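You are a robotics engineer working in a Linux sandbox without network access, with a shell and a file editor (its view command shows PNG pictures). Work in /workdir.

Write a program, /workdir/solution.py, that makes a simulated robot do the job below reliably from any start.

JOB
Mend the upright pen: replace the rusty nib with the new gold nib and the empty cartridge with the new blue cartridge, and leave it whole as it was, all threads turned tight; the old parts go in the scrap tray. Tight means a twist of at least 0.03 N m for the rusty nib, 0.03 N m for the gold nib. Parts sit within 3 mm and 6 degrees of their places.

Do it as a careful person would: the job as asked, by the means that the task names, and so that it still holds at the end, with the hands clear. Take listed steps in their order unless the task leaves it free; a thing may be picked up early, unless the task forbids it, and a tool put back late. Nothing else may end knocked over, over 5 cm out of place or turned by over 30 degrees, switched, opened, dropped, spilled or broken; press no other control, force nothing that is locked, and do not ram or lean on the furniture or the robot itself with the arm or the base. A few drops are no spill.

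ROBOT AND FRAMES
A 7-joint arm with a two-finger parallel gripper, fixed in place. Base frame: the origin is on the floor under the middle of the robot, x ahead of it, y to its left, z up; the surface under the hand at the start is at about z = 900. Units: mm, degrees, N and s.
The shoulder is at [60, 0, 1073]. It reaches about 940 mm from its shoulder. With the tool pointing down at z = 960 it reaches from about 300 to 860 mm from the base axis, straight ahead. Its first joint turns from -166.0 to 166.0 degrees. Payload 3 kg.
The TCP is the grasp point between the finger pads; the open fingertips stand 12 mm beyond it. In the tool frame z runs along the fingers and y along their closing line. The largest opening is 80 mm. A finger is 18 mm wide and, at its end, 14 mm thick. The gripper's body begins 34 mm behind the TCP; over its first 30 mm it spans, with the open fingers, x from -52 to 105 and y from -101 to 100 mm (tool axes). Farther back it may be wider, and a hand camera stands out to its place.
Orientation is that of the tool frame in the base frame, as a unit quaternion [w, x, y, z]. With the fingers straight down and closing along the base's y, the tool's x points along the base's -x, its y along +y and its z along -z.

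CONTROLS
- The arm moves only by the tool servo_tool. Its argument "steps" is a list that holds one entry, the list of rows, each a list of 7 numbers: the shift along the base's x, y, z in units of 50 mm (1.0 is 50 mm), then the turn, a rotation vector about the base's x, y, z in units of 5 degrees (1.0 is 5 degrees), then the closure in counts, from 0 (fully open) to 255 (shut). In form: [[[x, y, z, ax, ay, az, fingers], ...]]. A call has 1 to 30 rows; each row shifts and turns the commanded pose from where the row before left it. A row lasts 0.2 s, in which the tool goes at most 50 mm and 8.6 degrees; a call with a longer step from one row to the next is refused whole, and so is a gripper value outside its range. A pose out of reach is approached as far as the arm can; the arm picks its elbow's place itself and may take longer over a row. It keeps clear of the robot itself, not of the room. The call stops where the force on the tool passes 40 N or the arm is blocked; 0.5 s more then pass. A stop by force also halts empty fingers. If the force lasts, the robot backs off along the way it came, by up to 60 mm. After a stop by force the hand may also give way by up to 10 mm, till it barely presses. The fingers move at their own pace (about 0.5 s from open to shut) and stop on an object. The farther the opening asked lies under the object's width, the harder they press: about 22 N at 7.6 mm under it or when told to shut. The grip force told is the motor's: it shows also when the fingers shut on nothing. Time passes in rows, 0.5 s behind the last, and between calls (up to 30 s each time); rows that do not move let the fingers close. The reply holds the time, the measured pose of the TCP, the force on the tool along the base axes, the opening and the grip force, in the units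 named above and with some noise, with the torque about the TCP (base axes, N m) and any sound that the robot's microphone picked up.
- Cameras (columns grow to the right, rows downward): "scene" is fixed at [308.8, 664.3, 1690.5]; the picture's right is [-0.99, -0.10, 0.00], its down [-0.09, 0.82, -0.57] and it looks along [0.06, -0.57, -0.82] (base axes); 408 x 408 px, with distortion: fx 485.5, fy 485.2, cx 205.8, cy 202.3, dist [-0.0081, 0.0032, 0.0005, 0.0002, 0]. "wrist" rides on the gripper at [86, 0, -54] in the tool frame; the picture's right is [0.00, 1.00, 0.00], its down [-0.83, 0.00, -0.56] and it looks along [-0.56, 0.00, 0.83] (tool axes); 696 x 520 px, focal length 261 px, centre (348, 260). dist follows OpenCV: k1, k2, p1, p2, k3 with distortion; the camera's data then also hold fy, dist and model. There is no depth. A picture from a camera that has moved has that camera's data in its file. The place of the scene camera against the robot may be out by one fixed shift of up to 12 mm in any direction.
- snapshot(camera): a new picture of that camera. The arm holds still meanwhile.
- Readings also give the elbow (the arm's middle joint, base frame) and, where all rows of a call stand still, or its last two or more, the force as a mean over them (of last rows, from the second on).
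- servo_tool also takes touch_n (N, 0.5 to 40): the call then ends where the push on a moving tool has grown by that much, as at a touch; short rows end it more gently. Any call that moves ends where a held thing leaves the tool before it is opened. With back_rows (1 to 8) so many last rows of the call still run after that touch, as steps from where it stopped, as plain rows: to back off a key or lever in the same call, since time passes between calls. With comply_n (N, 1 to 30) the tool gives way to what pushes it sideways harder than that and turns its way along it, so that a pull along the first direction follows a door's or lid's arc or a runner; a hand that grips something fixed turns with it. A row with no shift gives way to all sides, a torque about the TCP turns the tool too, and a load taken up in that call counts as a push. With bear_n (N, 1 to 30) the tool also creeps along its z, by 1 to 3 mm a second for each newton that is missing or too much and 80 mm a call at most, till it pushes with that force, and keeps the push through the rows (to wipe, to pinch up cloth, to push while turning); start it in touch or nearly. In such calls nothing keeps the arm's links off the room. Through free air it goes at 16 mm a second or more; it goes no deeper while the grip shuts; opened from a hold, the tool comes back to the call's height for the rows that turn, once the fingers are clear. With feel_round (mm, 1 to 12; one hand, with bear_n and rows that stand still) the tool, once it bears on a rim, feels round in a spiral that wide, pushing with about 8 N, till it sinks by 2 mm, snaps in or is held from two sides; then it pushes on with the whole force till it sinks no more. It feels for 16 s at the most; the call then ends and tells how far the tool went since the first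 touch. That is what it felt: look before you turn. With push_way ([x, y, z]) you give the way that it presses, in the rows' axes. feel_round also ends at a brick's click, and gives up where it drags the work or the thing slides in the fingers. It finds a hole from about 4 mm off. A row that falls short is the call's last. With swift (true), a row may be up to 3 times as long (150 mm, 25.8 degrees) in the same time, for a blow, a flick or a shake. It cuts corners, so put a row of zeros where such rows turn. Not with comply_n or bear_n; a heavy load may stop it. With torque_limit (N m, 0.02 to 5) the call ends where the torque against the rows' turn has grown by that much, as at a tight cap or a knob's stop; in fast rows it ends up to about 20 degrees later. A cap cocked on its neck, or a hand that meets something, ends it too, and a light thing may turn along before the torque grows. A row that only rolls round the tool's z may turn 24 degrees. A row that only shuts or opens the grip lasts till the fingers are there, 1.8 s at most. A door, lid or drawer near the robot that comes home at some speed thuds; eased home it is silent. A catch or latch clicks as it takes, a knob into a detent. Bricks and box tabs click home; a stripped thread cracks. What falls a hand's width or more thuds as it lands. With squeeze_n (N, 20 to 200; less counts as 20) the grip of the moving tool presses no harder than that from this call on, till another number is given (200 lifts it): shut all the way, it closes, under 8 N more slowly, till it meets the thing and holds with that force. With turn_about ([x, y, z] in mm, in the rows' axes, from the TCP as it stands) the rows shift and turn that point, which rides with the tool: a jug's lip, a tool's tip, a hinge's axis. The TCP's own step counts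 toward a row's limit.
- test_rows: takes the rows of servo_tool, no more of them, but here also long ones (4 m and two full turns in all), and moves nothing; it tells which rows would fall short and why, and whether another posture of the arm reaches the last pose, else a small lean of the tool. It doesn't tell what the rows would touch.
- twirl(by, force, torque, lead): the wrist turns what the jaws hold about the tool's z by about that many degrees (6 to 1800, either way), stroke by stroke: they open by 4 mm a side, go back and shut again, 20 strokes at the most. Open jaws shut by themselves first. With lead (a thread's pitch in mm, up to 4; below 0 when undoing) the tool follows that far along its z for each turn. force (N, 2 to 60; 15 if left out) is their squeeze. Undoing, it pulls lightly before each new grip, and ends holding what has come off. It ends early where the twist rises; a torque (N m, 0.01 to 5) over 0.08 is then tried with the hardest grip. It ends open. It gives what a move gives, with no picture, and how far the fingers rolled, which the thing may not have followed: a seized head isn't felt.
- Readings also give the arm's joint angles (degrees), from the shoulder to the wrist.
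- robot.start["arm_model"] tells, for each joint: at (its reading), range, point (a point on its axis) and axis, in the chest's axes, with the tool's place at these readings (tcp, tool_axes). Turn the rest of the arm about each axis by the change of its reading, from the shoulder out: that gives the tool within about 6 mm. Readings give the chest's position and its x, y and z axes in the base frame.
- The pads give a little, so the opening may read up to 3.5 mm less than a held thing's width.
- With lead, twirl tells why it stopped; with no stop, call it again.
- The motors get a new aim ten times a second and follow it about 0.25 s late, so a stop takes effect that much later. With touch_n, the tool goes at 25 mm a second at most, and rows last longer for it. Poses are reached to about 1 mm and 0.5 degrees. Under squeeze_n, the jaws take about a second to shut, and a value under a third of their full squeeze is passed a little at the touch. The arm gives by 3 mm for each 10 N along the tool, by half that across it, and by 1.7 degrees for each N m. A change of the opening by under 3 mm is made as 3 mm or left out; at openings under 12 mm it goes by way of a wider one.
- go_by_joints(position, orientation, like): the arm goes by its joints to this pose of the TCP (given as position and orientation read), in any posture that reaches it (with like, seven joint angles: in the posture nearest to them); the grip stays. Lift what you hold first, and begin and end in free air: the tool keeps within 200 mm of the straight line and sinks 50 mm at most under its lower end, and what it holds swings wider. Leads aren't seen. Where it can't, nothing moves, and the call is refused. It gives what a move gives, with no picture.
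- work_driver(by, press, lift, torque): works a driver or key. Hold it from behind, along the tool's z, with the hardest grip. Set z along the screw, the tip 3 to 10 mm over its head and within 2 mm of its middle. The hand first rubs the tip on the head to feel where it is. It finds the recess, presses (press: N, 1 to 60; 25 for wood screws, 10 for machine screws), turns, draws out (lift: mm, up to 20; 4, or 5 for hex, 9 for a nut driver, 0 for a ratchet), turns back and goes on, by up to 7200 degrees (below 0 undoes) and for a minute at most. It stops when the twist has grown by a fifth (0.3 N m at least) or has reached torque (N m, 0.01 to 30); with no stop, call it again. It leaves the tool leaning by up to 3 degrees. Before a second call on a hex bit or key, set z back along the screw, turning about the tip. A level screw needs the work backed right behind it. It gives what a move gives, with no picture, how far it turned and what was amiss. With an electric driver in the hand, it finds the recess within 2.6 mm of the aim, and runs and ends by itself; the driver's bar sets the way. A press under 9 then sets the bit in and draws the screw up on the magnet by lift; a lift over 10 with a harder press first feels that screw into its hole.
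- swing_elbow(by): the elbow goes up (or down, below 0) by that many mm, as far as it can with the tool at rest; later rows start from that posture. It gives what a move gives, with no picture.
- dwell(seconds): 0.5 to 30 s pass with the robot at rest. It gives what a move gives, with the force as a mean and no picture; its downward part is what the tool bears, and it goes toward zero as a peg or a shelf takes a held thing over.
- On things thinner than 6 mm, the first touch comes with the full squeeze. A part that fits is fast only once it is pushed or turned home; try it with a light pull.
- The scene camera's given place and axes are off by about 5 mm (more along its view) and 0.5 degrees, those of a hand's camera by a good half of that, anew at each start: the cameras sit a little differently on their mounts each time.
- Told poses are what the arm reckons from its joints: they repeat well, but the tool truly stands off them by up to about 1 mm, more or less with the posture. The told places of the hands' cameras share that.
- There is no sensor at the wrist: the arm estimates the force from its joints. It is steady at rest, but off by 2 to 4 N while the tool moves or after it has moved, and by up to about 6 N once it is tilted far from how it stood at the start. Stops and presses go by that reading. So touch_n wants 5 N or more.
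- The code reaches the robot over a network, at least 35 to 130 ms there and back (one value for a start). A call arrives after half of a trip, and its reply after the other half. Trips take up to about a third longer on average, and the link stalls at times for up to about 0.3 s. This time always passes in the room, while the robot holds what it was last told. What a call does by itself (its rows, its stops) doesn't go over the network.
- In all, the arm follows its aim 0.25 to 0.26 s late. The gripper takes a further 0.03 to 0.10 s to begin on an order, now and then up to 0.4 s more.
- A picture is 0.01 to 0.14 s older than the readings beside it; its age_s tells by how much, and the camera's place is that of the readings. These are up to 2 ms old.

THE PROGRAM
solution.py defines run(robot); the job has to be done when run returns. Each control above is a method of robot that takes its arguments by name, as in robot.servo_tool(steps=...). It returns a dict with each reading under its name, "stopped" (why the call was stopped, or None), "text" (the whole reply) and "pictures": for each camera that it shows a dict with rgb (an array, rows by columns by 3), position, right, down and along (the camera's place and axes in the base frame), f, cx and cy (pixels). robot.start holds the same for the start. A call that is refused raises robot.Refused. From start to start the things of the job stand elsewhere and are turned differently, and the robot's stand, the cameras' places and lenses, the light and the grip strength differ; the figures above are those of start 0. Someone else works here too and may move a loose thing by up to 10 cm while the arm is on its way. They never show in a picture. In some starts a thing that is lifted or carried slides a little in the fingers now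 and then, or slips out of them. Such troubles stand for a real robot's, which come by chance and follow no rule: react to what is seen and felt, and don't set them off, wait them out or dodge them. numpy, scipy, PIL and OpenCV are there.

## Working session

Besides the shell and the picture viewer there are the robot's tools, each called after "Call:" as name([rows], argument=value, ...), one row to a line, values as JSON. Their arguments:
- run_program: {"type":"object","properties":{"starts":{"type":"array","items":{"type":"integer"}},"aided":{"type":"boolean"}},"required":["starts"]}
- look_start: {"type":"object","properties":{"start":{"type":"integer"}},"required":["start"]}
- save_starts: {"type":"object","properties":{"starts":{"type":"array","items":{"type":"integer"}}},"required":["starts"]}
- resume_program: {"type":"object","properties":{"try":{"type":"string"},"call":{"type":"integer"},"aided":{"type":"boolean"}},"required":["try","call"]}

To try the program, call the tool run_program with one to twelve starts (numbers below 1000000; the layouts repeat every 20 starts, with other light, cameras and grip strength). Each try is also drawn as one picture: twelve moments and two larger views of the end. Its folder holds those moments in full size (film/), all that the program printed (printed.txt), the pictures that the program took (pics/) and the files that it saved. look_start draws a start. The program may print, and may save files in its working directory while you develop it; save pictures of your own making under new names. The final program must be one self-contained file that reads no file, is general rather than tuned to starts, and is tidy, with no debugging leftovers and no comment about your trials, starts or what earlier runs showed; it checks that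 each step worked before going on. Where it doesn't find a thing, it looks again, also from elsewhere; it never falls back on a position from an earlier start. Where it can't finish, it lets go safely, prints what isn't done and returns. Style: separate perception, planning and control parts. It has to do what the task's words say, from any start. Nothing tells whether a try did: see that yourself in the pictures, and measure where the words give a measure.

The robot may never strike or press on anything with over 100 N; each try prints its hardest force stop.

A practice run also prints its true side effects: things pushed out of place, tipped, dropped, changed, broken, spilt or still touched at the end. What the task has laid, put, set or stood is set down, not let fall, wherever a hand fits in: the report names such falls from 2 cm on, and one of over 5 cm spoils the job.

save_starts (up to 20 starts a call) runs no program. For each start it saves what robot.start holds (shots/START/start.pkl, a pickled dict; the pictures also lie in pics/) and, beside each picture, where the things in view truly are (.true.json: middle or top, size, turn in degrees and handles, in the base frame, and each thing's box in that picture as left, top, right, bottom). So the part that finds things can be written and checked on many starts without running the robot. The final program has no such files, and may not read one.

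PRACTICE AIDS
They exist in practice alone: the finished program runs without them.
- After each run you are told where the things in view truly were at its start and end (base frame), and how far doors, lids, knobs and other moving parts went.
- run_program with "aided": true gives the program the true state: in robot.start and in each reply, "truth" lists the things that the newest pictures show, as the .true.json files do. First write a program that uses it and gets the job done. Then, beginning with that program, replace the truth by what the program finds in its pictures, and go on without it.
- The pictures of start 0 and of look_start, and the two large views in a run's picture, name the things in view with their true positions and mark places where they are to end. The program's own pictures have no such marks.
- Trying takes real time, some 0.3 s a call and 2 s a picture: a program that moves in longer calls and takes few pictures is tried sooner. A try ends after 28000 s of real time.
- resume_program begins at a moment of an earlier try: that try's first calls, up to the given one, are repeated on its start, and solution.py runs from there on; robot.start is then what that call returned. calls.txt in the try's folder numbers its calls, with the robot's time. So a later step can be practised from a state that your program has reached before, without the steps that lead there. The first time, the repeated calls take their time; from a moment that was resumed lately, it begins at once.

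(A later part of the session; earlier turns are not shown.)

Call:
run_program(starts=[2000,2001,2002,2003,2004,2005,2007,2008,2009,2010,2011,2012])

```text
start 2000: the program ran to its end; ended at 625 s after 339 calls; force stops 0; side effects: none; picture: runs/059_start2000/film.png
truly, at the start (base frame, mm): blue cartridge middle [434.0, 422.0, 941.0], turned -104.0 degrees; gold nib middle [445.0, 466.0, 957.0], turned -104.0 degrees; pen cap middle [419.0, 260.0, 1017.0], turned -90.0 degrees; scrap tray top [420.0, 110.0, 904.0], turned -90.0 degrees; scrap tray middle [420.0, 110.0, 909.0], turned -90.0 degrees; pen barrel middle [420.0, 260.0, 943.0], turned -90.0 degrees; hot foil press lever middle [793.0, 23.0, 1222.0], turned to -0.0 degrees (shut 0.0, open 65.0); blank jotter middle [600.0, -35.0, 903.0], turned -91.0 degrees
truly, at the end (base frame, mm): pen cap middle [418.0, 260.0, 1017.0], turned -85.0 degrees; rusty nib middle [414.0, 125.0, 910.0], turned -132.0 degrees; empty cartridge middle [422.0, 85.0, 908.0], turned -137.0 degrees; scrap tray top [420.0, 110.0, 904.0], turned -90.0 degrees; pen barrel middle [420.0, 260.0, 943.0], turned -120.0 degrees; spares block middle [433.0, 420.0, 915.0], turned -104.0 degrees; scrap tray middle [420.0, 110.0, 909.0], turned -90.0 degrees; blank jotter middle [600.0, 345.0, 903.0], turned -94.0 degrees; blank jotter middle [600.0, 450.0, 903.0], turned -87.0 degrees; maker bench drawer one middle [447.0, 235.0, 750.0], slid to 0.0 (shut 0.0, open 331.0); hot foil press ram middle [805.0, 130.0, 1086.0], slid to -0.0 (shut 0.0, open 36.0); blank jotter middle [600.0, -35.0, 903.0], turned -91.0 degrees; hot foil press power switch middle [820.0, 320.0, 986.0], turned to -45.0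 degrees (shut -45.0, open 45.0); hot foil press die middle [805.0, 130.0, 969.0], slid to -0.0 (shut 0.0, open 18.0); hot foil press lever middle [793.0, 23.0, 1222.0], turned to -0.0 degrees (shut 0.0, open 65.0)
truly, parts that move: hot foil press lever turns from 0 (shut) to 65 (open) degrees: -0 at the start, -0 to -0 on the way, -0 at the end; maker bench drawer one slides from 0 (shut) to 331 (open) mm: 0 at the start, 0 to 0 on the way, 0 at the end; hot foil press ram slides from 0 (shut) to 36 (open) mm: -0 at the start, -0 to -0 on the way, -0 at the end; hot foil press power switch turns from -45 (shut) to 45 (open) degrees: -45 at the start, -45 to -45 on the way, -45 at the end; hot foil press die slides from 0 (shut) to 18 (open) mm: -0 at the start, -0 to -0 on the way, -0 at the end; hot foil press table slides from 0 (shut) to 130 (open) mm: 0 at the start, 0 to 0 on the way, 0 at the end; maker bench drawer two slides from 0 (shut) to 331 (open) mm: 0 at the start, 0 to 0 on the way, 0 at the end
The pen is mended.

start 2001: the program ran to its end; ended at 576 s after 317 calls; force stops 0; side effects: none; picture: runs/059_start2001/film.png
truly, at the start (base frame, mm): blue cartridge middle [373.0, 480.0, 941.0], turned -84.0 degrees; gold nib middle [368.0, 525.0, 957.0], turned -84.0 degrees; pen cap middle [419.0, 360.0, 1017.0], turned -90.0 degrees; scrap tray top [420.0, 210.0, 904.0], turned -90.0 degrees; spares block middle [373.0, 480.0, 915.0], turned -84.0 degrees; pen barrel middle [420.0, 360.0, 943.0], turned -90.0 degrees
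truly, at the end (base frame, mm): pen cap middle [419.0, 360.0, 1017.0], turned -92.0 degrees; rusty nib middle [414.0, 221.0, 910.0], turned -132.0 degrees; empty cartridge middle [423.0, 186.0, 908.0], turned -141.0 degrees; scrap tray top [420.0, 210.0, 904.0], turned -90.0 degrees; pen barrel middle [420.0, 360.0, 943.0], turned -170.0 degrees; spares block middle [373.0, 480.0, 915.0], turned -83.0 degrees; scrap tray middle [420.0, 210.0, 909.0], turned -90.0 degrees; blank jotter middle [600.0, 445.0, 903.0], turned -94.0 degrees; blank jotter middle [600.0, 550.0, 903.0], turned -87.0 degrees; hot foil press ram middle [805.0, 230.0, 1086.0], slid to -0.0 (shut 0.0, open 36.0); blank jotter middle [600.0, 65.0, 903.0], turned -91.0 degrees; hot foil press power switch middle [820.0, 420.0, 986.0], turned to -45.0 degrees (shut -45.0, open 45.0); hot foil press die middle [805.0, 230.0, 969.0], slid to -0.0 (shut 0.0, open 18.0); hot foil press lever middle [793.0, 123.0, 1222.0], turned to -0.0 degrees (shut 0.0, open 65.0)
truly, parts that move: maker bench drawer one slides from 0 (shut) to 331 (open) mm: 0 at the start, 0 to 0 on the way, 0 at the end; hot foil press ram slides from 0 (shut) to 36 (open) mm: -0 at the start, -0 to -0 on the way, -0 at the end; hot foil press power switch turns from -45 (shut) to 45 (open) degrees: -45 at the start, -45 to -45 on the way, -45 at the end; hot foil press die slides from 0 (shut) to 18 (open) mm: -0 at the start, -0 to -0 on the way, -0 at the end; hot foil press table slides from 0 (shut) to 130 (open) mm: 0 at the start, 0 to 0 on the way, 0 at the end; hot foil press lever turns from 0 (shut) to 65 (open) degrees: -0 at the start, -0 to -0 on the way, -0 at the end
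The pen is mended.

start 2002: the program ran to its end; ended at 582 s after 323 calls; force stops 0; side effects: none; picture: runs/059_start2002/film.png
truly, at the start (base frame, mm): blue cartridge middle [327.0, 478.0, 941.0], turned -92.0 degrees; gold nib middle [328.0, 523.0, 957.0], turned -92.0 degrees; pen cap middle [369.0, 310.0, 1017.0], turned -90.0 degrees; scrap tray top [370.0, 160.0, 904.0], turned -90.0 degrees; pen barrel middle [370.0, 310.0, 943.0], turned -90.0 degrees; spares block middle [327.0, 478.0, 915.0], turned -92.0 degrees; scrap tray middle [370.0, 160.0, 909.0], turned -90.0 degrees; blank jotter middle [550.0, 395.0, 903.0], turned -94.0 degrees; hot foil press lever middle [743.0, 73.0, 1222.0], turned to -0.0 degrees (shut 0.0, open 65.0); hot foil press ram middle [755.0, 180.0, 1086.0], slid to -0.0 (shut 0.0, open 36.0)
truly, at the end (base frame, mm): pen cap middle [369.0, 310.0, 1017.0], turned -86.0 degrees; rusty nib middle [375.0, 193.0, 910.0], turned 45.0 degrees; empty cartridge middle [375.0, 137.0, 908.0], turned -135.0 degrees; scrap tray top [369.0, 161.0, 904.0], turned -90.0 degrees; pen barrel middle [370.0, 310.0, 943.0], turned -91.0 degrees; scrap tray middle [369.0, 161.0, 909.0], turned -90.0 degrees; spares block middle [328.0, 478.0, 915.0], turned -91.0 degrees; blank jotter middle [550.0, 395.0, 903.0], turned -94.0 degrees; blank jotter middle [550.0, 500.0, 903.0], turned -87.0 degrees; maker bench drawer one middle [397.0, 285.0, 750.0], slid to 0.0 (shut 0.0, open 331.0); hot foil press ram middle [755.0, 180.0, 1086.0], slid to -0.0 (shut 0.0, open 36.0); blank jotter middle [550.0, 15.0, 903.0], turned -91.0 degrees; hot foil press die middle [755.0, 180.0, 969.0], slid to -0.0 (shut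 0.0, open 18.0); hot foil press lever middle [743.0, 73.0, 1222.0], turned to -0.0 degrees (shut 0.0, open 65.0)
truly, parts that move: hot foil press lever turns from 0 (shut) to 65 (open) degrees: -0 at the start, -0 to -0 on the way, -0 at the end; hot foil press ram slides from 0 (shut) to 36 (open) mm: -0 at the start, -0 to -0 on the way, -0 at the end; maker bench drawer one slides from 0 (shut) to 331 (open) mm: 0 at the start, 0 to 0 on the way, 0 at the end; hot foil press die slides from 0 (shut) to 18 (open) mm: -0 at the start, -0 to -0 on the way, -0 at the end; hot foil press table slides from 0 (shut) to 130 (open) mm: 0 at the start, 0 to 0 on the way, 0 at the end; hot foil press power switch turns from -45 (shut) to 45 (open) degrees: -45 at the start, -45 to -45 on the way, -45 at the end; maker bench drawer two slides from 0 (shut) to 331 (open) mm: 0 at the start, 0 to 0 on the way, 0 at the end
The pen is mended.

start 2003: the program ran to its end; ended at 615 s after 336 calls; force stops 0; side effects: none; picture: runs/059_start2003/film.png
truly, at the start (base frame, mm): blue cartridge middle [387.0, 383.0, 941.0], turned -74.0 degrees; gold nib middle [375.0, 426.0, 957.0], turned -74.0 degrees; pen cap middle [369.0, 260.0, 1017.0], turned -90.0 degrees; scrap tray top [392.0, 163.0, 904.0], turned -175.0 degrees; pen barrel middle [370.0, 260.0, 943.0], turned -90.0 degrees; spares block middle [387.0, 383.0, 915.0], turned -74.0 degrees; scrap tray middle [392.0, 163.0, 909.0], turned -175.0 degrees; blank jotter middle [550.0, 345.0, 903.0], turned -94.0 degrees
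truly, at the end (base frame, mm): pen cap middle [369.0, 260.0, 1017.0], turned -96.0 degrees; rusty nib middle [415.0, 175.0, 910.0], turned 26.0 degrees; empty cartridge middle [375.0, 159.0, 908.0], turned -145.0 degrees; scrap tray top [392.0, 164.0, 904.0], turned -175.0 degrees; pen barrel middle [370.0, 260.0, 943.0], turned 175.0 degrees; scrap tray middle [392.0, 164.0, 909.0], turned -175.0 degrees; spares block middle [389.0, 382.0, 915.0], turned -73.0 degrees; blank jotter middle [550.0, 345.0, 903.0], turned -94.0 degrees; blank jotter middle [550.0, 450.0, 903.0], turned -87.0 degrees; maker bench drawer one middle [397.0, 235.0, 750.0], slid to 0.0 (shut 0.0, open 331.0); hot foil press ram middle [755.0, 130.0, 1086.0], slid to -0.0 (shut 0.0, open 36.0); blank jotter middle [550.0, -35.0, 903.0], turned -91.0 degrees; hot foil press power switch middle [770.0, 320.0, 986.0], turned to -45.0 degrees (shut -45.0, open 45.0); hot foil press die middle [755.0, 130.0, 969.0], slid to -0.0 (shut 0.0, open 18.0)
truly, parts that move: maker bench drawer one slides from 0 (shut) to 331 (open) mm: 0 at the start, 0 to 0 on the way, 0 at the end; hot foil press ram slides from 0 (shut) to 36 (open) mm: -0 at the start, -0 to -0 on the way, -0 at the end; hot foil press power switch turns from -45 (shut) to 45 (open) degrees: -45 at the start, -45 to -45 on the way, -45 at the end; hot foil press die slides from 0 (shut) to 18 (open) mm: -0 at the start, -0 to -0 on the way, -0 at the end; hot foil press table slides from 0 (shut) to 130 (open) mm: 0 at the start, 0 to 0 on the way, 0 at the end
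The pen is mended.

start 2004: the program ran to its end; ended at 552 s after 314 calls; force stops 0; side effects: none; picture: runs/059_start2004/film.png
truly, at the start (base frame, mm): blue cartridge middle [476.0, 454.0, 941.0], turned -65.0 degrees; gold nib middle [457.0, 495.0, 957.0], turned -65.0 degrees; pen cap middle [519.0, 260.0, 1017.0], turned -90.0 degrees; scrap tray top [520.0, 110.0, 904.0], turned -90.0 degrees; scrap tray middle [520.0, 110.0, 909.0], turned -90.0 degrees; padded envelope middle [675.0, -195.0, 903.0], turned -88.0 degrees; blank jotter middle [700.0, -35.0, 903.0], turned -91.0 degrees
truly, at the end (base frame, mm): pen cap middle [519.0, 260.0, 1017.0], turned -92.0 degrees; rusty nib middle [520.0, 134.0, 910.0], turned -142.0 degrees; empty cartridge middle [520.0, 87.0, 908.0], turned -140.0 degrees; scrap tray top [520.0, 110.0, 904.0], turned -90.0 degrees; pen barrel middle [520.0, 260.0, 943.0], turned 158.0 degrees; scrap tray middle [520.0, 110.0, 909.0], turned -90.0 degrees; spares block middle [477.0, 454.0, 915.0], turned -64.0 degrees; blank jotter middle [700.0, 345.0, 903.0], turned -94.0 degrees; blank jotter middle [700.0, 450.0, 903.0], turned -87.0 degrees; hot foil press ram middle [905.0, 130.0, 1086.0], slid to -0.0 (shut 0.0, open 36.0); blank jotter middle [700.0, -35.0, 903.0], turned -91.0 degrees; hot foil press power switch middle [920.0, 320.0, 986.0], turned to -45.0 degrees (shut -45.0, open 45.0); hot foil press die middle [905.0, 130.0, 969.0], slid to -0.0 (shut 0.0, open 18.0)
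truly, parts that move: maker bench drawer one slides from 0 (shut) to 331 (open) mm: 0 at the start, 0 to 0 on the way, 0 at the end; hot foil press ram slides from 0 (shut) to 36 (open) mm: -0 at the start, -0 to -0 on the way, -0 at the end; hot foil press power switch turns from -45 (shut) to 45 (open) degrees: -45 at the start, -45 to -45 on the way, -45 at the end; hot foil press die slides from 0 (shut) to 18 (open) mm: -0 at the start, -0 to -0 on the way, -0 at the end; hot foil press table slides from 0 (shut) to 130 (open) mm: 0 at the start, 0 to 0 on the way, 0 at the end
The pen is mended.

start 2005: the program ran to its end; ended at 331 s after 197 calls; force stops 0; side effects: none; picture: runs/059_start2005/film.png
truly, at the start (base frame, mm): blue cartridge middle [341.0, 334.0, 941.0], turned -90.0 degrees; gold nib middle [342.0, 379.0, 957.0], turned -90.0 degrees; pen cap middle [469.0, 210.0, 1017.0], turned -90.0 degrees; scrap tray top [470.0, 60.0, 904.0], turned -90.0 degrees; pen barrel middle [470.0, 210.0, 943.0], turned -90.0 degrees; spares block middle [341.0, 334.0, 915.0], turned -90.0 degrees; scrap tray middle [470.0, 60.0, 909.0], turned -90.0 degrees; blank jotter middle [650.0, 295.0, 903.0], turned -94.0 degrees; blank jotter middle [650.0, 400.0, 903.0], turned -87.0 degrees
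truly, at the end (base frame, mm): blue cartridge middle [470.0, 211.0, 962.0], turned -91.0 degrees; gold nib middle [401.0, 299.0, 932.0], turned -16.0 degrees; pen cap middle [338.0, 289.0, 955.0], turned -18.0 degrees; rusty nib middle [464.0, 82.0, 910.0], turned -132.0 degrees; empty cartridge middle [474.0, 36.0, 908.0], turned -136.0 degrees; scrap tray top [470.0, 60.0, 904.0], turned -90.0 degrees; scrap tray middle [470.0, 60.0, 909.0], turned -90.0 degrees; pen barrel middle [470.0, 210.0, 943.0], turned -90.0 degrees; blank jotter middle [650.0, -85.0, 903.0], turned -91.0 degrees; blank jotter middle [650.0, 295.0, 903.0], turned -94.0 degrees; spares block middle [340.0, 335.0, 915.0], turned -91.0 degrees; padded envelope middle [625.0, -245.0, 903.0], turned -88.0 degrees; hot foil press die middle [855.0, 80.0, 969.0], slid to -0.0 (shut 0.0, open 18.0); hot foil press table middle [848.0, 80.0, 921.0], slid to 0.0 (shut 0.0, open 130.0)
truly, parts that move: maker bench drawer one slides from 0 (shut) to 331 (open) mm: 0 at the start, 0 to 0 on the way, 0 at the end; hot foil press power switch turns from -45 (shut) to 45 (open) degrees: -45 at the start, -45 to -45 on the way, -45 at the end; hot foil press die slides from 0 (shut) to 18 (open) mm: -0 at the start, -0 to -0 on the way, -0 at the end; hot foil press table slides from 0 (shut) to 130 (open) mm: 0 at the start, 0 to 0 on the way, 0 at the end; hot foil press ram slides from 0 (shut) to 36 (open) mm: -0 at the start, -0 to -0 on the way, -0 at the end; maker bench drawer two slides from 0 (shut) to 331 (open) mm: 0 at the start, 0 to 0 on the way, 0 at the end
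Stopped: the arm could not get to where it has to work. Not done: screwing the gold nib tight, putting the cap on.
It could not be laid down: the gold nib slipped out of the fingers.

start 2007: the program ran to its end; ended at 113 s after 53 calls; force stops 0; side effects: none; picture: runs/059_start2007/film.png
truly, at the start (base frame, mm): blue cartridge middle [60.0, 584.0, 941.0], turned -43.0 degrees; gold nib middle [27.0, 615.0, 957.0], turned -43.0 degrees; pen cap middle [183.0, 480.0, 1017.0], turned -45.0 degrees; scrap tray top [290.0, 375.0, 904.0], turned -45.0 degrees; pen barrel middle [184.0, 481.0, 943.0], turned -45.0 degrees; spares block middle [60.0, 584.0, 915.0], turned -43.0 degrees; scrap tray middle [290.0, 375.0, 909.0], turned -45.0 degrees
truly, at the end (base frame, mm): blue cartridge middle [60.0, 584.0, 941.0], turned -43.0 degrees; gold nib middle [27.0, 615.0, 957.0], turned -43.0 degrees; pen cap middle [183.0, 480.0, 1017.0], turned -45.0 degrees; scrap tray top [290.0, 375.0, 904.0], turned -45.0 degrees; spares block middle [60.0, 584.0, 915.0], turned -43.0 degrees; pen barrel middle [184.0, 481.0, 943.0], turned -45.0 degrees; blank jotter middle [177.0, 742.0, 903.0], turned -42.0 degrees; blank jotter middle [251.0, 668.0, 903.0], turned -49.0 degrees; scrap tray middle [290.0, 375.0, 909.0], turned -45.0 degrees
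truly, parts that move: maker bench drawer one slides from 0 (shut) to 331 (open) mm: 0 at the start, 0 to 0 on the way, 0 at the end; hot foil press power switch turns from -45 (shut) to 45 (open) degrees: -45 at the start, -45 to -45 on the way, -45 at the end; hot foil press die slides from 0 (shut) to 18 (open) mm: -0 at the start, -0 to -0 on the way, -0 at the end; hot foil press table slides from 0 (shut) to 130 (open) mm: 0 at the start, 0 to 0 on the way, 0 at the end; hot foil press ram slides from 0 (shut) to 36 (open) mm: -0 at the start, -0 to -0 on the way, -0 at the end; hot foil press lever turns from 0 (shut) to 65 (open) degrees: -0 at the start, -0 to -0 on the way, -0 at the end
Stopped: the spares block was not found. Not done: finding the things, taking the cap off, scrapping the rusty nib, scrapping the empty cartridge, fitting the blue cartridge, screwing the gold nib tight, putting the cap on.

start 2008: the program ran to its end; ended at 110 s after 53 calls; force stops 0; side effects: none; picture: runs/059_start2008/film.png
truly, at the start (base frame, mm): blue cartridge middle [56.0, 557.0, 941.0], turned -43.0 degrees; gold nib middle [23.0, 587.0, 957.0], turned -43.0 degrees; pen cap middle [183.0, 551.0, 1017.0], turned -45.0 degrees; scrap tray top [290.0, 445.0, 904.0], turned -45.0 degrees; scrap tray middle [290.0, 445.0, 909.0], turned -45.0 degrees; pen barrel middle [184.0, 552.0, 943.0], turned -45.0 degrees; blank jotter middle [520.0, 470.0, 903.0], turned -46.0 degrees; hot foil press lever middle [615.0, 647.0, 1222.0], turned to -0.0 degrees (shut 0.0, open 65.0); spares block middle [56.0, 557.0, 915.0], turned -43.0 degrees; hot foil press ram middle [548.0, 732.0, 1086.0], slid to -0.0 (shut 0.0, open 36.0)
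truly, at the end (base frame, mm): blue cartridge middle [56.0, 557.0, 941.0], turned -43.0 degrees; gold nib middle [23.0, 587.0, 957.0], turned -43.0 degrees; pen cap middle [183.0, 551.0, 1017.0], turned -45.0 degrees; scrap tray top [290.0, 445.0, 904.0], turned -45.0 degrees; spares block middle [56.0, 557.0, 915.0], turned -43.0 degrees; pen barrel middle [184.0, 552.0, 943.0], turned -45.0 degrees; scrap tray middle [290.0, 445.0, 909.0], turned -45.0 degrees; blank jotter middle [251.0, 739.0, 903.0], turned -49.0 degrees; blank jotter middle [177.0, 813.0, 903.0], turned -42.0 degrees; maker bench drawer one middle [220.0, 553.0, 750.0], slid to 0.0 (shut 0.0, open 331.0)
truly, parts that move: hot foil press lever turns from 0 (shut) to 65 (open) degrees: -0 at the start, -0 to -0 on the way, -0 at the end; hot foil press ram slides from 0 (shut) to 36 (open) mm: -0 at the start, -0 to -0 on the way, -0 at the end; maker bench drawer one slides from 0 (shut) to 331 (open) mm: 0 at the start, 0 to 0 on the way, 0 at the end; hot foil press power switch turns from -45 (shut) to 45 (open) degrees: -45 at the start, -45 to -45 on the way, -45 at the end; hot foil press die slides from 0 (shut) to 18 (open) mm: -0 at the start, -0 to -0 on the way, -0 at the end; hot foil press table slides from 0 (shut) to 130 (open) mm: 0 at the start, 0 to 0 on the way, 0 at the end
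Stopped: the spares block was not found. Not done: finding the things, taking the cap off, scrapping the rusty nib, scrapping the empty cartridge, fitting the blue cartridge, screwing the gold nib tight, putting the cap on.

start 2009: the program ran to its end; ended at 531 s after 293 calls; force stops 0; side effects: none; picture: runs/059_start2009/film.png
truly, at the start (base frame, mm): blue cartridge middle [43.0, 549.0, 941.0], turned -16.0 degrees; gold nib middle [0.0, 561.0, 957.0], turned -16.0 degrees; pen cap middle [183.0, 480.0, 1017.0], turned -45.0 degrees; scrap tray top [290.0, 375.0, 904.0], turned -45.0 degrees; spares block middle [43.0, 549.0, 915.0], turned -16.0 degrees; pen barrel middle [184.0, 481.0, 943.0], turned -45.0 degrees
truly, at the end (base frame, mm): pen cap middle [183.0, 480.0, 1017.0], turned -52.0 degrees; rusty nib middle [271.0, 404.0, 910.0], turned 86.0 degrees; empty cartridge middle [306.0, 364.0, 908.0], turned -95.0 degrees; scrap tray top [290.0, 375.0, 904.0], turned -45.0 degrees; pen barrel middle [184.0, 481.0, 943.0], turned -71.0 degrees; spares block middle [43.0, 549.0, 915.0], turned -15.0 degrees; scrap tray middle [290.0, 375.0, 909.0], turned -45.0 degrees; blank jotter middle [251.0, 668.0, 903.0], turned -49.0 degrees; blank jotter middle [177.0, 742.0, 903.0], turned -42.0 degrees; hot foil press ram middle [548.0, 661.0, 1086.0], slid to -0.0 (shut 0.0, open 36.0); blank jotter middle [520.0, 400.0, 903.0], turned -46.0 degrees; hot foil press power switch middle [424.0, 806.0, 986.0], turned to -45.0 degrees (shut -45.0, open 45.0); hot foil press die middle [548.0, 661.0, 969.0], slid to -0.0 (shut 0.0, open 18.0)
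truly, parts that move: maker bench drawer one slides from 0 (shut) to 331 (open) mm: 0 at the start, 0 to 0 on the way, 0 at the end; hot foil press power switch turns from -45 (shut) to 45 (open) degrees: -45 at the start, -45 to -45 on the way, -45 at the end; hot foil press die slides from 0 (shut) to 18 (open) mm: -0 at the start, -0 to -0 on the way, -0 at the end; hot foil press table slides from 0 (shut) to 130 (open) mm: 0 at the start, 0 to 0 on the way, 0 at the end; hot foil press ram slides from 0 (shut) to 36 (open) mm: -0 at the start, -0 to -0 on the way, -0 at the end
The pen is mended.

start 2010: the program ran to its end; ended at 705 s after 368 calls; force stops 0; side effects: none; picture: runs/059_start2010/film.png
truly, at the start (base frame, mm): blue cartridge middle [337.0, 473.0, 941.0], turned -119.0 degrees; gold nib middle [359.0, 513.0, 957.0], turned -119.0 degrees; pen cap middle [419.0, 310.0, 1017.0], turned -90.0 degrees; scrap tray top [420.0, 160.0, 904.0], turned -90.0 degrees; pen barrel middle [420.0, 310.0, 943.0], turned -90.0 degrees; scrap tray middle [420.0, 160.0, 909.0], turned -90.0 degrees; blank jotter middle [600.0, 395.0, 903.0], turned -94.0 degrees; spares block middle [337.0, 473.0, 915.0], turned -119.0 degrees; hot foil press ram middle [805.0, 180.0, 1086.0], slid to -0.0 (shut 0.0, open 36.0); hot foil press lever middle [793.0, 73.0, 1222.0], turned to -0.0 degrees (shut 0.0, open 65.0); blank jotter middle [600.0, 15.0, 903.0], turned -91.0 degrees; blank jotter middle [600.0, 500.0, 903.0], turned -87.0 degrees; hot foil press die middle [805.0, 180.0, 969.0], slid to -0.0 (shut 0.0, open 18.0); maker bench drawer one middle [447.0, 285.0, 750.0], slid to 0.0 (shut 0.0, open 331.0)
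truly, at the end (base frame, mm): pen cap middle [419.0, 310.0, 1017.0], turned -90.0 degrees; rusty nib middle [415.0, 172.0, 910.0], turned -138.0 degrees; empty cartridge middle [422.0, 135.0, 908.0], turned -139.0 degrees; scrap tray top [420.0, 160.0, 904.0], turned -90.0 degrees; pen barrel middle [420.0, 310.0, 943.0], turned -113.0 degrees; scrap tray middle [420.0, 160.0, 909.0], turned -90.0 degrees; spares block middle [334.0, 471.0, 915.0], turned -114.0 degrees; blank jotter middle [600.0, 395.0, 903.0], turned -94.0 degrees; blank jotter middle [600.0, 500.0, 903.0], turned -87.0 degrees; maker bench drawer one middle [447.0, 285.0, 750.0], slid to 0.0 (shut 0.0, open 331.0); hot foil press ram middle [805.0, 180.0, 1086.0], slid to -0.0 (shut 0.0, open 36.0); blank jotter middle [600.0, 15.0, 903.0], turned -91.0 degrees; hot foil press die middle [805.0, 180.0, 969.0], slid to -0.0 (shut 0.0, open 18.0); hot foil press lever middle [793.0, 73.0, 1222.0], turned to -0.0 degrees (shut 0.0, open 65.0)
truly, parts that move: hot foil press ram slides from 0 (shut) to 36 (open) mm: -0 at the start, -0 to -0 on the way, -0 at the end; hot foil press lever turns from 0 (shut) to 65 (open) degrees: -0 at the start, -0 to -0 on the way, -0 at the end; hot foil press die slides from 0 (shut) to 18 (open) mm: -0 at the start, -0 to -0 on the way, -0 at the end; maker bench drawer one slides from 0 (shut) to 331 (open) mm: 0 at the start, 0 to 0 on the way, 0 at the end; hot foil press power switch turns from -45 (shut) to 45 (open) degrees: -45 at the start, -45 to -45 on the way, -45 at the end; hot foil press table slides from 0 (shut) to 130 (open) mm: 0 at the start, 0 to 0 on the way, 0 at the end; maker bench drawer two slides from 0 (shut) to 331 (open) mm: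 0 at the start, 0 to 0 on the way, 0 at the end
The pen is mended.

start 2011: the program ran to its end; ended at 542 s after 307 calls; force stops 0; side effects: none; picture: runs/059_start2011/film.png
truly, at the start (base frame, mm): blue cartridge middle [439.0, 445.0, 941.0], turned -79.0 degrees; gold nib middle [431.0, 489.0, 957.0], turned -79.0 degrees; pen cap middle [519.0, 310.0, 1017.0], turned -90.0 degrees; scrap tray top [520.0, 160.0, 904.0], turned -90.0 degrees; pen barrel middle [520.0, 310.0, 943.0], turned -90.0 degrees; spares block middle [439.0, 445.0, 915.0], turned -79.0 degrees; scrap tray middle [520.0, 160.0, 909.0], turned -90.0 degrees
truly, at the end (base frame, mm): pen cap middle [519.0, 310.0, 1017.0], turned -94.0 degrees; rusty nib middle [535.0, 193.0, 910.0], turned 52.0 degrees; empty cartridge middle [524.0, 137.0, 908.0], turned -143.0 degrees; scrap tray top [520.0, 161.0, 904.0], turned -90.0 degrees; pen barrel middle [520.0, 310.0, 943.0], turned -116.0 degrees; spares block middle [440.0, 443.0, 915.0], turned -80.0 degrees; scrap tray middle [520.0, 161.0, 909.0], turned -90.0 degrees; blank jotter middle [700.0, 395.0, 903.0], turned -94.0 degrees; blank jotter middle [700.0, 500.0, 903.0], turned -87.0 degrees; hot foil press ram middle [905.0, 180.0, 1086.0], slid to -0.0 (shut 0.0, open 36.0); blank jotter middle [700.0, 15.0, 903.0], turned -91.0 degrees; hot foil press power switch middle [920.0, 370.0, 986.0], turned to -45.0 degrees (shut -45.0, open 45.0); hot foil press die middle [905.0, 180.0, 969.0], slid to -0.0 (shut 0.0, open 18.0); hot foil press lever middle [893.0, 73.0, 1222.0], turned to -0.0 degrees (shut 0.0, open 65.0)
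truly, parts that move: maker bench drawer one slides from 0 (shut) to 331 (open) mm: 0 at the start, 0 to 0 on the way, 0 at the end; hot foil press power switch turns from -45 (shut) to 45 (open) degrees: -45 at the start, -45 to -45 on the way, -45 at the end; hot foil press die slides from 0 (shut) to 18 (open) mm: -0 at the start, -0 to -0 on the way, -0 at the end; hot foil press table slides from 0 (shut) to 130 (open) mm: 0 at the start, 0 to 0 on the way, 0 at the end; hot foil press ram slides from 0 (shut) to 36 (open) mm: -0 at the start, -0 to -0 on the way, -0 at the end; hot foil press lever turns from 0 (shut) to 65 (open) degrees: -0 at the start, -0 to -0 on the way, -0 at the end; maker bench drawer two slides from 0 (shut) to 331 (open) mm: 0 at the start, 0 to 0 on the way, 0 at the end
The pen is mended.

start 2012: the program ran to its end; ended at 642 s after 360 calls; force stops 0; side effects: none; picture: runs/059_start2012/film.png
truly, at the start (base frame, mm): blue cartridge middle [113.0, 657.0, 941.0], turned -44.0 degrees; gold nib middle [80.0, 688.0, 957.0], turned -44.0 degrees; pen cap middle [148.0, 515.0, 1017.0], turned -45.0 degrees; scrap tray top [255.0, 410.0, 904.0], turned -45.0 degrees; scrap tray middle [255.0, 410.0, 909.0], turned -45.0 degrees; pen barrel middle [149.0, 516.0, 943.0], turned -45.0 degrees; hot foil press lever middle [580.0, 612.0, 1222.0], turned to -0.0 degrees (shut 0.0, open 65.0); blank jotter middle [484.0, 435.0, 903.0], turned -46.0 degrees; hot foil press ram middle [513.0, 696.0, 1086.0], slid to -0.0 (shut 0.0, open 36.0)
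truly, at the end (base frame, mm): pen cap middle [147.0, 516.0, 1017.0], turned -50.0 degrees; rusty nib middle [240.0, 391.0, 910.0], turned 81.0 degrees; empty cartridge middle [272.0, 397.0, 908.0], turned -97.0 degrees; scrap tray top [255.0, 410.0, 904.0], turned -45.0 degrees; pen barrel middle [148.0, 517.0, 943.0], turned -70.0 degrees; spares block middle [117.0, 663.0, 915.0], turned -51.0 degrees; scrap tray middle [255.0, 410.0, 909.0], turned -45.0 degrees; blank jotter middle [216.0, 704.0, 903.0], turned -49.0 degrees; blank jotter middle [141.0, 778.0, 903.0], turned -42.0 degrees; hot foil press ram middle [513.0, 696.0, 1086.0], slid to -0.0 (shut 0.0, open 36.0); blank jotter middle [484.0, 435.0, 903.0], turned -46.0 degrees; hot foil press power switch middle [389.0, 841.0, 986.0], turned to -45.0 degrees (shut -45.0, open 45.0); hot foil press die middle [513.0, 696.0, 969.0], slid to -0.0 (shut 0.0, open 18.0)
truly, parts that move: hot foil press lever turns from 0 (shut) to 65 (open) degrees: -0 at the start, -0 to -0 on the way, -0 at the end; hot foil press ram slides from 0 (shut) to 36 (open) mm: -0 at the start, -0 to -0 on the way, -0 at the end; maker bench drawer one slides from 0 (shut) to 331 (open) mm: 0 at the start, 0 to 0 on the way, 0 at the end; hot foil press power switch turns from -45 (shut) to 45 (open) degrees: -45 at the start, -45 to -45 on the way, -45 at the end; hot foil press die slides from 0 (shut) to 18 (open) mm: -0 at the start, -0 to -0 on the way, -0 at the end; hot foil press table slides from 0 (shut) to 130 (open) mm: 0 at the start, 0 to 0 on the way, 0 at the end
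The pen is mended.
```

```bash
cd /workdir; python3 dev/sumry.py 059
```

```text
2000 OK | strokes 5 pulls 1 1 tries 1/1f 1 1 1 | tw 45 34! 0! | feet 49 61 34 50 | trued 1 press 2 refind 0 trays 0 miss 0 pop snap t 624
2001 OK | strokes 5 pulls 1 1 tries 1/0f 1 1 1 | tw 45 45 45 45 2! | feet 49 60 34 50 | trued 0 press 2 refind 0 trays 0 miss 0 pop snap t 575
2002 OK | strokes 5 pulls 1 1 tries 1/1f 2 1 2 | tw 45 34! 8! | feet 50 60 33 54 | trued 1 press 2 refind 1 trays 0 miss 0 pop snap t 581
2003 OK | strokes 5 pulls 1 1 tries 1/1f 1 1 1 | tw 45 45 45 45 2! | feet 51 58 34 49 | trued 1 press 2 refind 0 trays 0 miss 0 pop snap t 614
2004 OK | strokes 5 pulls 1 1 tries 1/1f 1 1 1 | tw 45 45 45 45 2! | feet 63 60 35 59 | trued 0 press 2 refind 0 trays 0 miss 0 pop snap t 551
2005 Stopped: the arm could not get to where it has to work. Not  / It could not be laid down: the gold nib slipped out of the f | strokes 5 pulls 1 1 tries 1/1f 2 0 0 | tw  | feet 50 60 | trued 0 press -1 refind 0 trays 1 miss 0 pop thud t 330
2007 Stopped: the spares block was not found. Not done: finding t | strokes 0 pulls 0 0 tries 0/0f 0 0 0 | tw  | feet | trued 0 press -2 refind 0 trays -5 miss 0 t 113
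2008 Stopped: the spares block was not found. Not done: finding t | strokes 0 pulls 0 0 tries 0/0f 0 0 0 | tw  | feet | trued 0 press -2 refind 0 trays -5 miss 0 t 109
2009 OK | strokes 5 pulls 1 1 tries 1/0f 1 1 1 | tw 45 45 2! | feet 48 58 33 49 | trued 0 press 2 refind 0 trays 0 miss 0 pop snap t 531
2010 OK | strokes 5 pulls 1 1 tries 2/1f 1 1 2 | tw 45 45 16! 16! 16! 16! 12! | feet 48 59 58 33 54 | trued 0 press 2 refind 1 trays 0 miss 0 pop snap t 705
2011 OK | strokes 5 pulls 1 1 tries 1/1f 3 1 1 | tw 45 45 2! | feet 50 58 34 49 | trued 0 press 2 refind 0 trays 0 miss 0 pop snap t 541
2012 OK | strokes 5 pulls 1 1 tries 1/1f 1 1 3 | tw 45 45 45 2! | feet 51 61 35 48 | trued 1 press 2 refind 1 trays 0 miss 0 pop snap t 641
```

```bash
cd /workdir; ls; ls runs | tail -20; wc -l src/*.py; cat src/a_head.py
```

```text
__pycache__
dev
pics
runs
shots
solution.py
src
start0
054_start1018
055_start1013
056_start2006
056_start2015
056_start2018
056_start2019
057_start2006
058_start2006
059_start2000
059_start2001
059_start2002
059_start2003
059_start2004
059_start2005
059_start2007
059_start2008
059_start2009
059_start2010
059_start2011
059_start2012
  134 src/a_head.py
  257 src/b_see.py
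   75 src/c_plan.py
  159 src/d_arm.py
  507 src/e_job.py
 1132 total
"""Mend the upright pen: new cartridge and gold nib in, the old ones into the scrap tray.

Units are mm, degrees, N and N m. Positions are in the robot's base frame unless a name says "tool".
The barrel stands loosely in its stand, so whenever a part has to be pulled or turned against it,
the hand leans the pen until the barrel binds in the stand's bore.
"""
from dataclasses import dataclass

import cv2
import numpy as np
from scipy.ndimage import map_coordinates
from scipy.optimize import least_squares
from scipy.spatial.transform import Rotation


class Trouble(Exception):
    """A step of the job could not be done."""


# ---------------------------------------------------------------------------------------------
# Sizes of the things
# ---------------------------------------------------------------------------------------------

@dataclass(frozen=True)
class Rod:
    """A stretch of an upright round thing as the camera sees it; with no length, the rim of a hole."""
    colour: str
    radius: float
    low: float
    high: float


@dataclass(frozen=True)
class Part:
    """A part of the pen. It is gripped at hang above its foot, and its colour ends at trim above its foot.

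    home is the foot's height in the pen.
    """
    name: str
    colour: str
    width: float
    length: float
    hang: float
    trim: float
    home: float

    @property
    def opening(self):
        """Opening that lets go of it; the thin-walled cap tends to cling to a pad."""
        return self.width + (30 if self is CAP else 14)


BENCH = 900.0
STAND_TOP = BLOCK_TOP = BENCH + 30
PIVOT = BENCH + 21                      # the pen leans about this height in the stand's bore
MOUTH = BENCH + 80                      # top of the barrel
LEDGE = MOUTH - 6                       # where the barrel narrows to the cartridge's bore
TRAY_FLOOR, TRAY_RIM = BENCH + 4, BENCH + 18
TRAY_HALF = np.array([61.0, 46.0])
THREAD_TURN = 1080.0                    # from the nib's first catch to its seat

CAP = Part("cap", "dark", 17, 74, 50, 5.5, MOUTH)
OLD_NIB = Part("rusty nib", "dark", 12, 65, 33.5, 1, BENCH + 75)
NEW_NIB = Part("gold nib", "dark", 12, 65, 34.5, 1, BENCH + 75)
OLD_CARTRIDGE = Part("empty cartridge", "pale", 7, 72, 68.5, 0, BENCH + 26)
NEW_CARTRIDGE = Part("blue cartridge", "dark", 7, 72, 60, 2, BENCH + 26)

CAPPED_PEN = Rod("red", 8.5, MOUTH + 8, MOUTH + 62)
BARREL = Rod("red", 7.1, STAND_TOP + 11, STAND_TOP + 37)


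@dataclass(frozen=True)
class Seat:
    """A hole in the spares block, this far along it, and how it looks with and without its part."""
    along: float
    floor: float
    filled: Rod
    empty: Rod


SEATS = {
    CAP: Seat(45, BENCH + 18, Rod("red", 8.5, BLOCK_TOP + 6, BLOCK_TOP + 48), Rod("dark", 9.4, BLOCK_TOP, BLOCK_TOP)),
    NEW_CARTRIDGE: Seat(0, BENCH + 5, Rod("blue", 3.3, BLOCK_TOP + 6, BLOCK_TOP + 38),
                        Rod("dark", 4.3, BLOCK_TOP, BLOCK_TOP)),
    NEW_NIB: Seat(-45, BENCH + 25, Rod("dark", 6, BLOCK_TOP + 5, BLOCK_TOP + 20), Rod("dark", 5, BLOCK_TOP, BLOCK_TOP)),
}

FINGERTIP = 12.3                        # beyond the TCP
FINGERTIP_ROW = 315                     # the hand shows below this row of the wrist camera's picture


# ---------------------------------------------------------------------------------------------
# Geometry
# ---------------------------------------------------------------------------------------------

UP = np.array([0.0, 0.0, 1.0])


def turn(vector):
    """Rotation matrix of a rotation vector in degrees."""
    return Rotation.from_rotvec(np.asarray(vector, float), degrees=True).as_matrix()


def turn_between(first, second):
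    """Rotation vector in degrees, about the base axes, that takes one orientation to another."""
    return Rotation.from_matrix(second @ first.T).as_rotvec(degrees=True)


def heading(angle):
    """Level unit vector at this angle from the base's x."""
    return np.array([np.cos(np.radians(angle)), np.sin(np.radians(angle)), 0.0])


def bearing(vector):
    """Angle of a vector's level part from the base's x."""
    return float(np.degrees(np.arctan2(vector[1], vector[0])))


def wrapped(angle, period=360.0):
    return (angle + period / 2) % period - period / 2


def at_height(point, z):
    return np.array([point[0], point[1], z], float)


def apart(first, second):
    """Level distance."""
    return np.linalg.norm((first - second)[..., :2], axis=-1)


def hand_frame(yaw, pitch=0.0):
    """Tool axes with the fingers down, pitched about the closing line so that the camera rises."""
    return turn(UP * yaw) @ turn([0, pitch, 0]) @ np.diag([-1.0, 1.0, -1.0])
```

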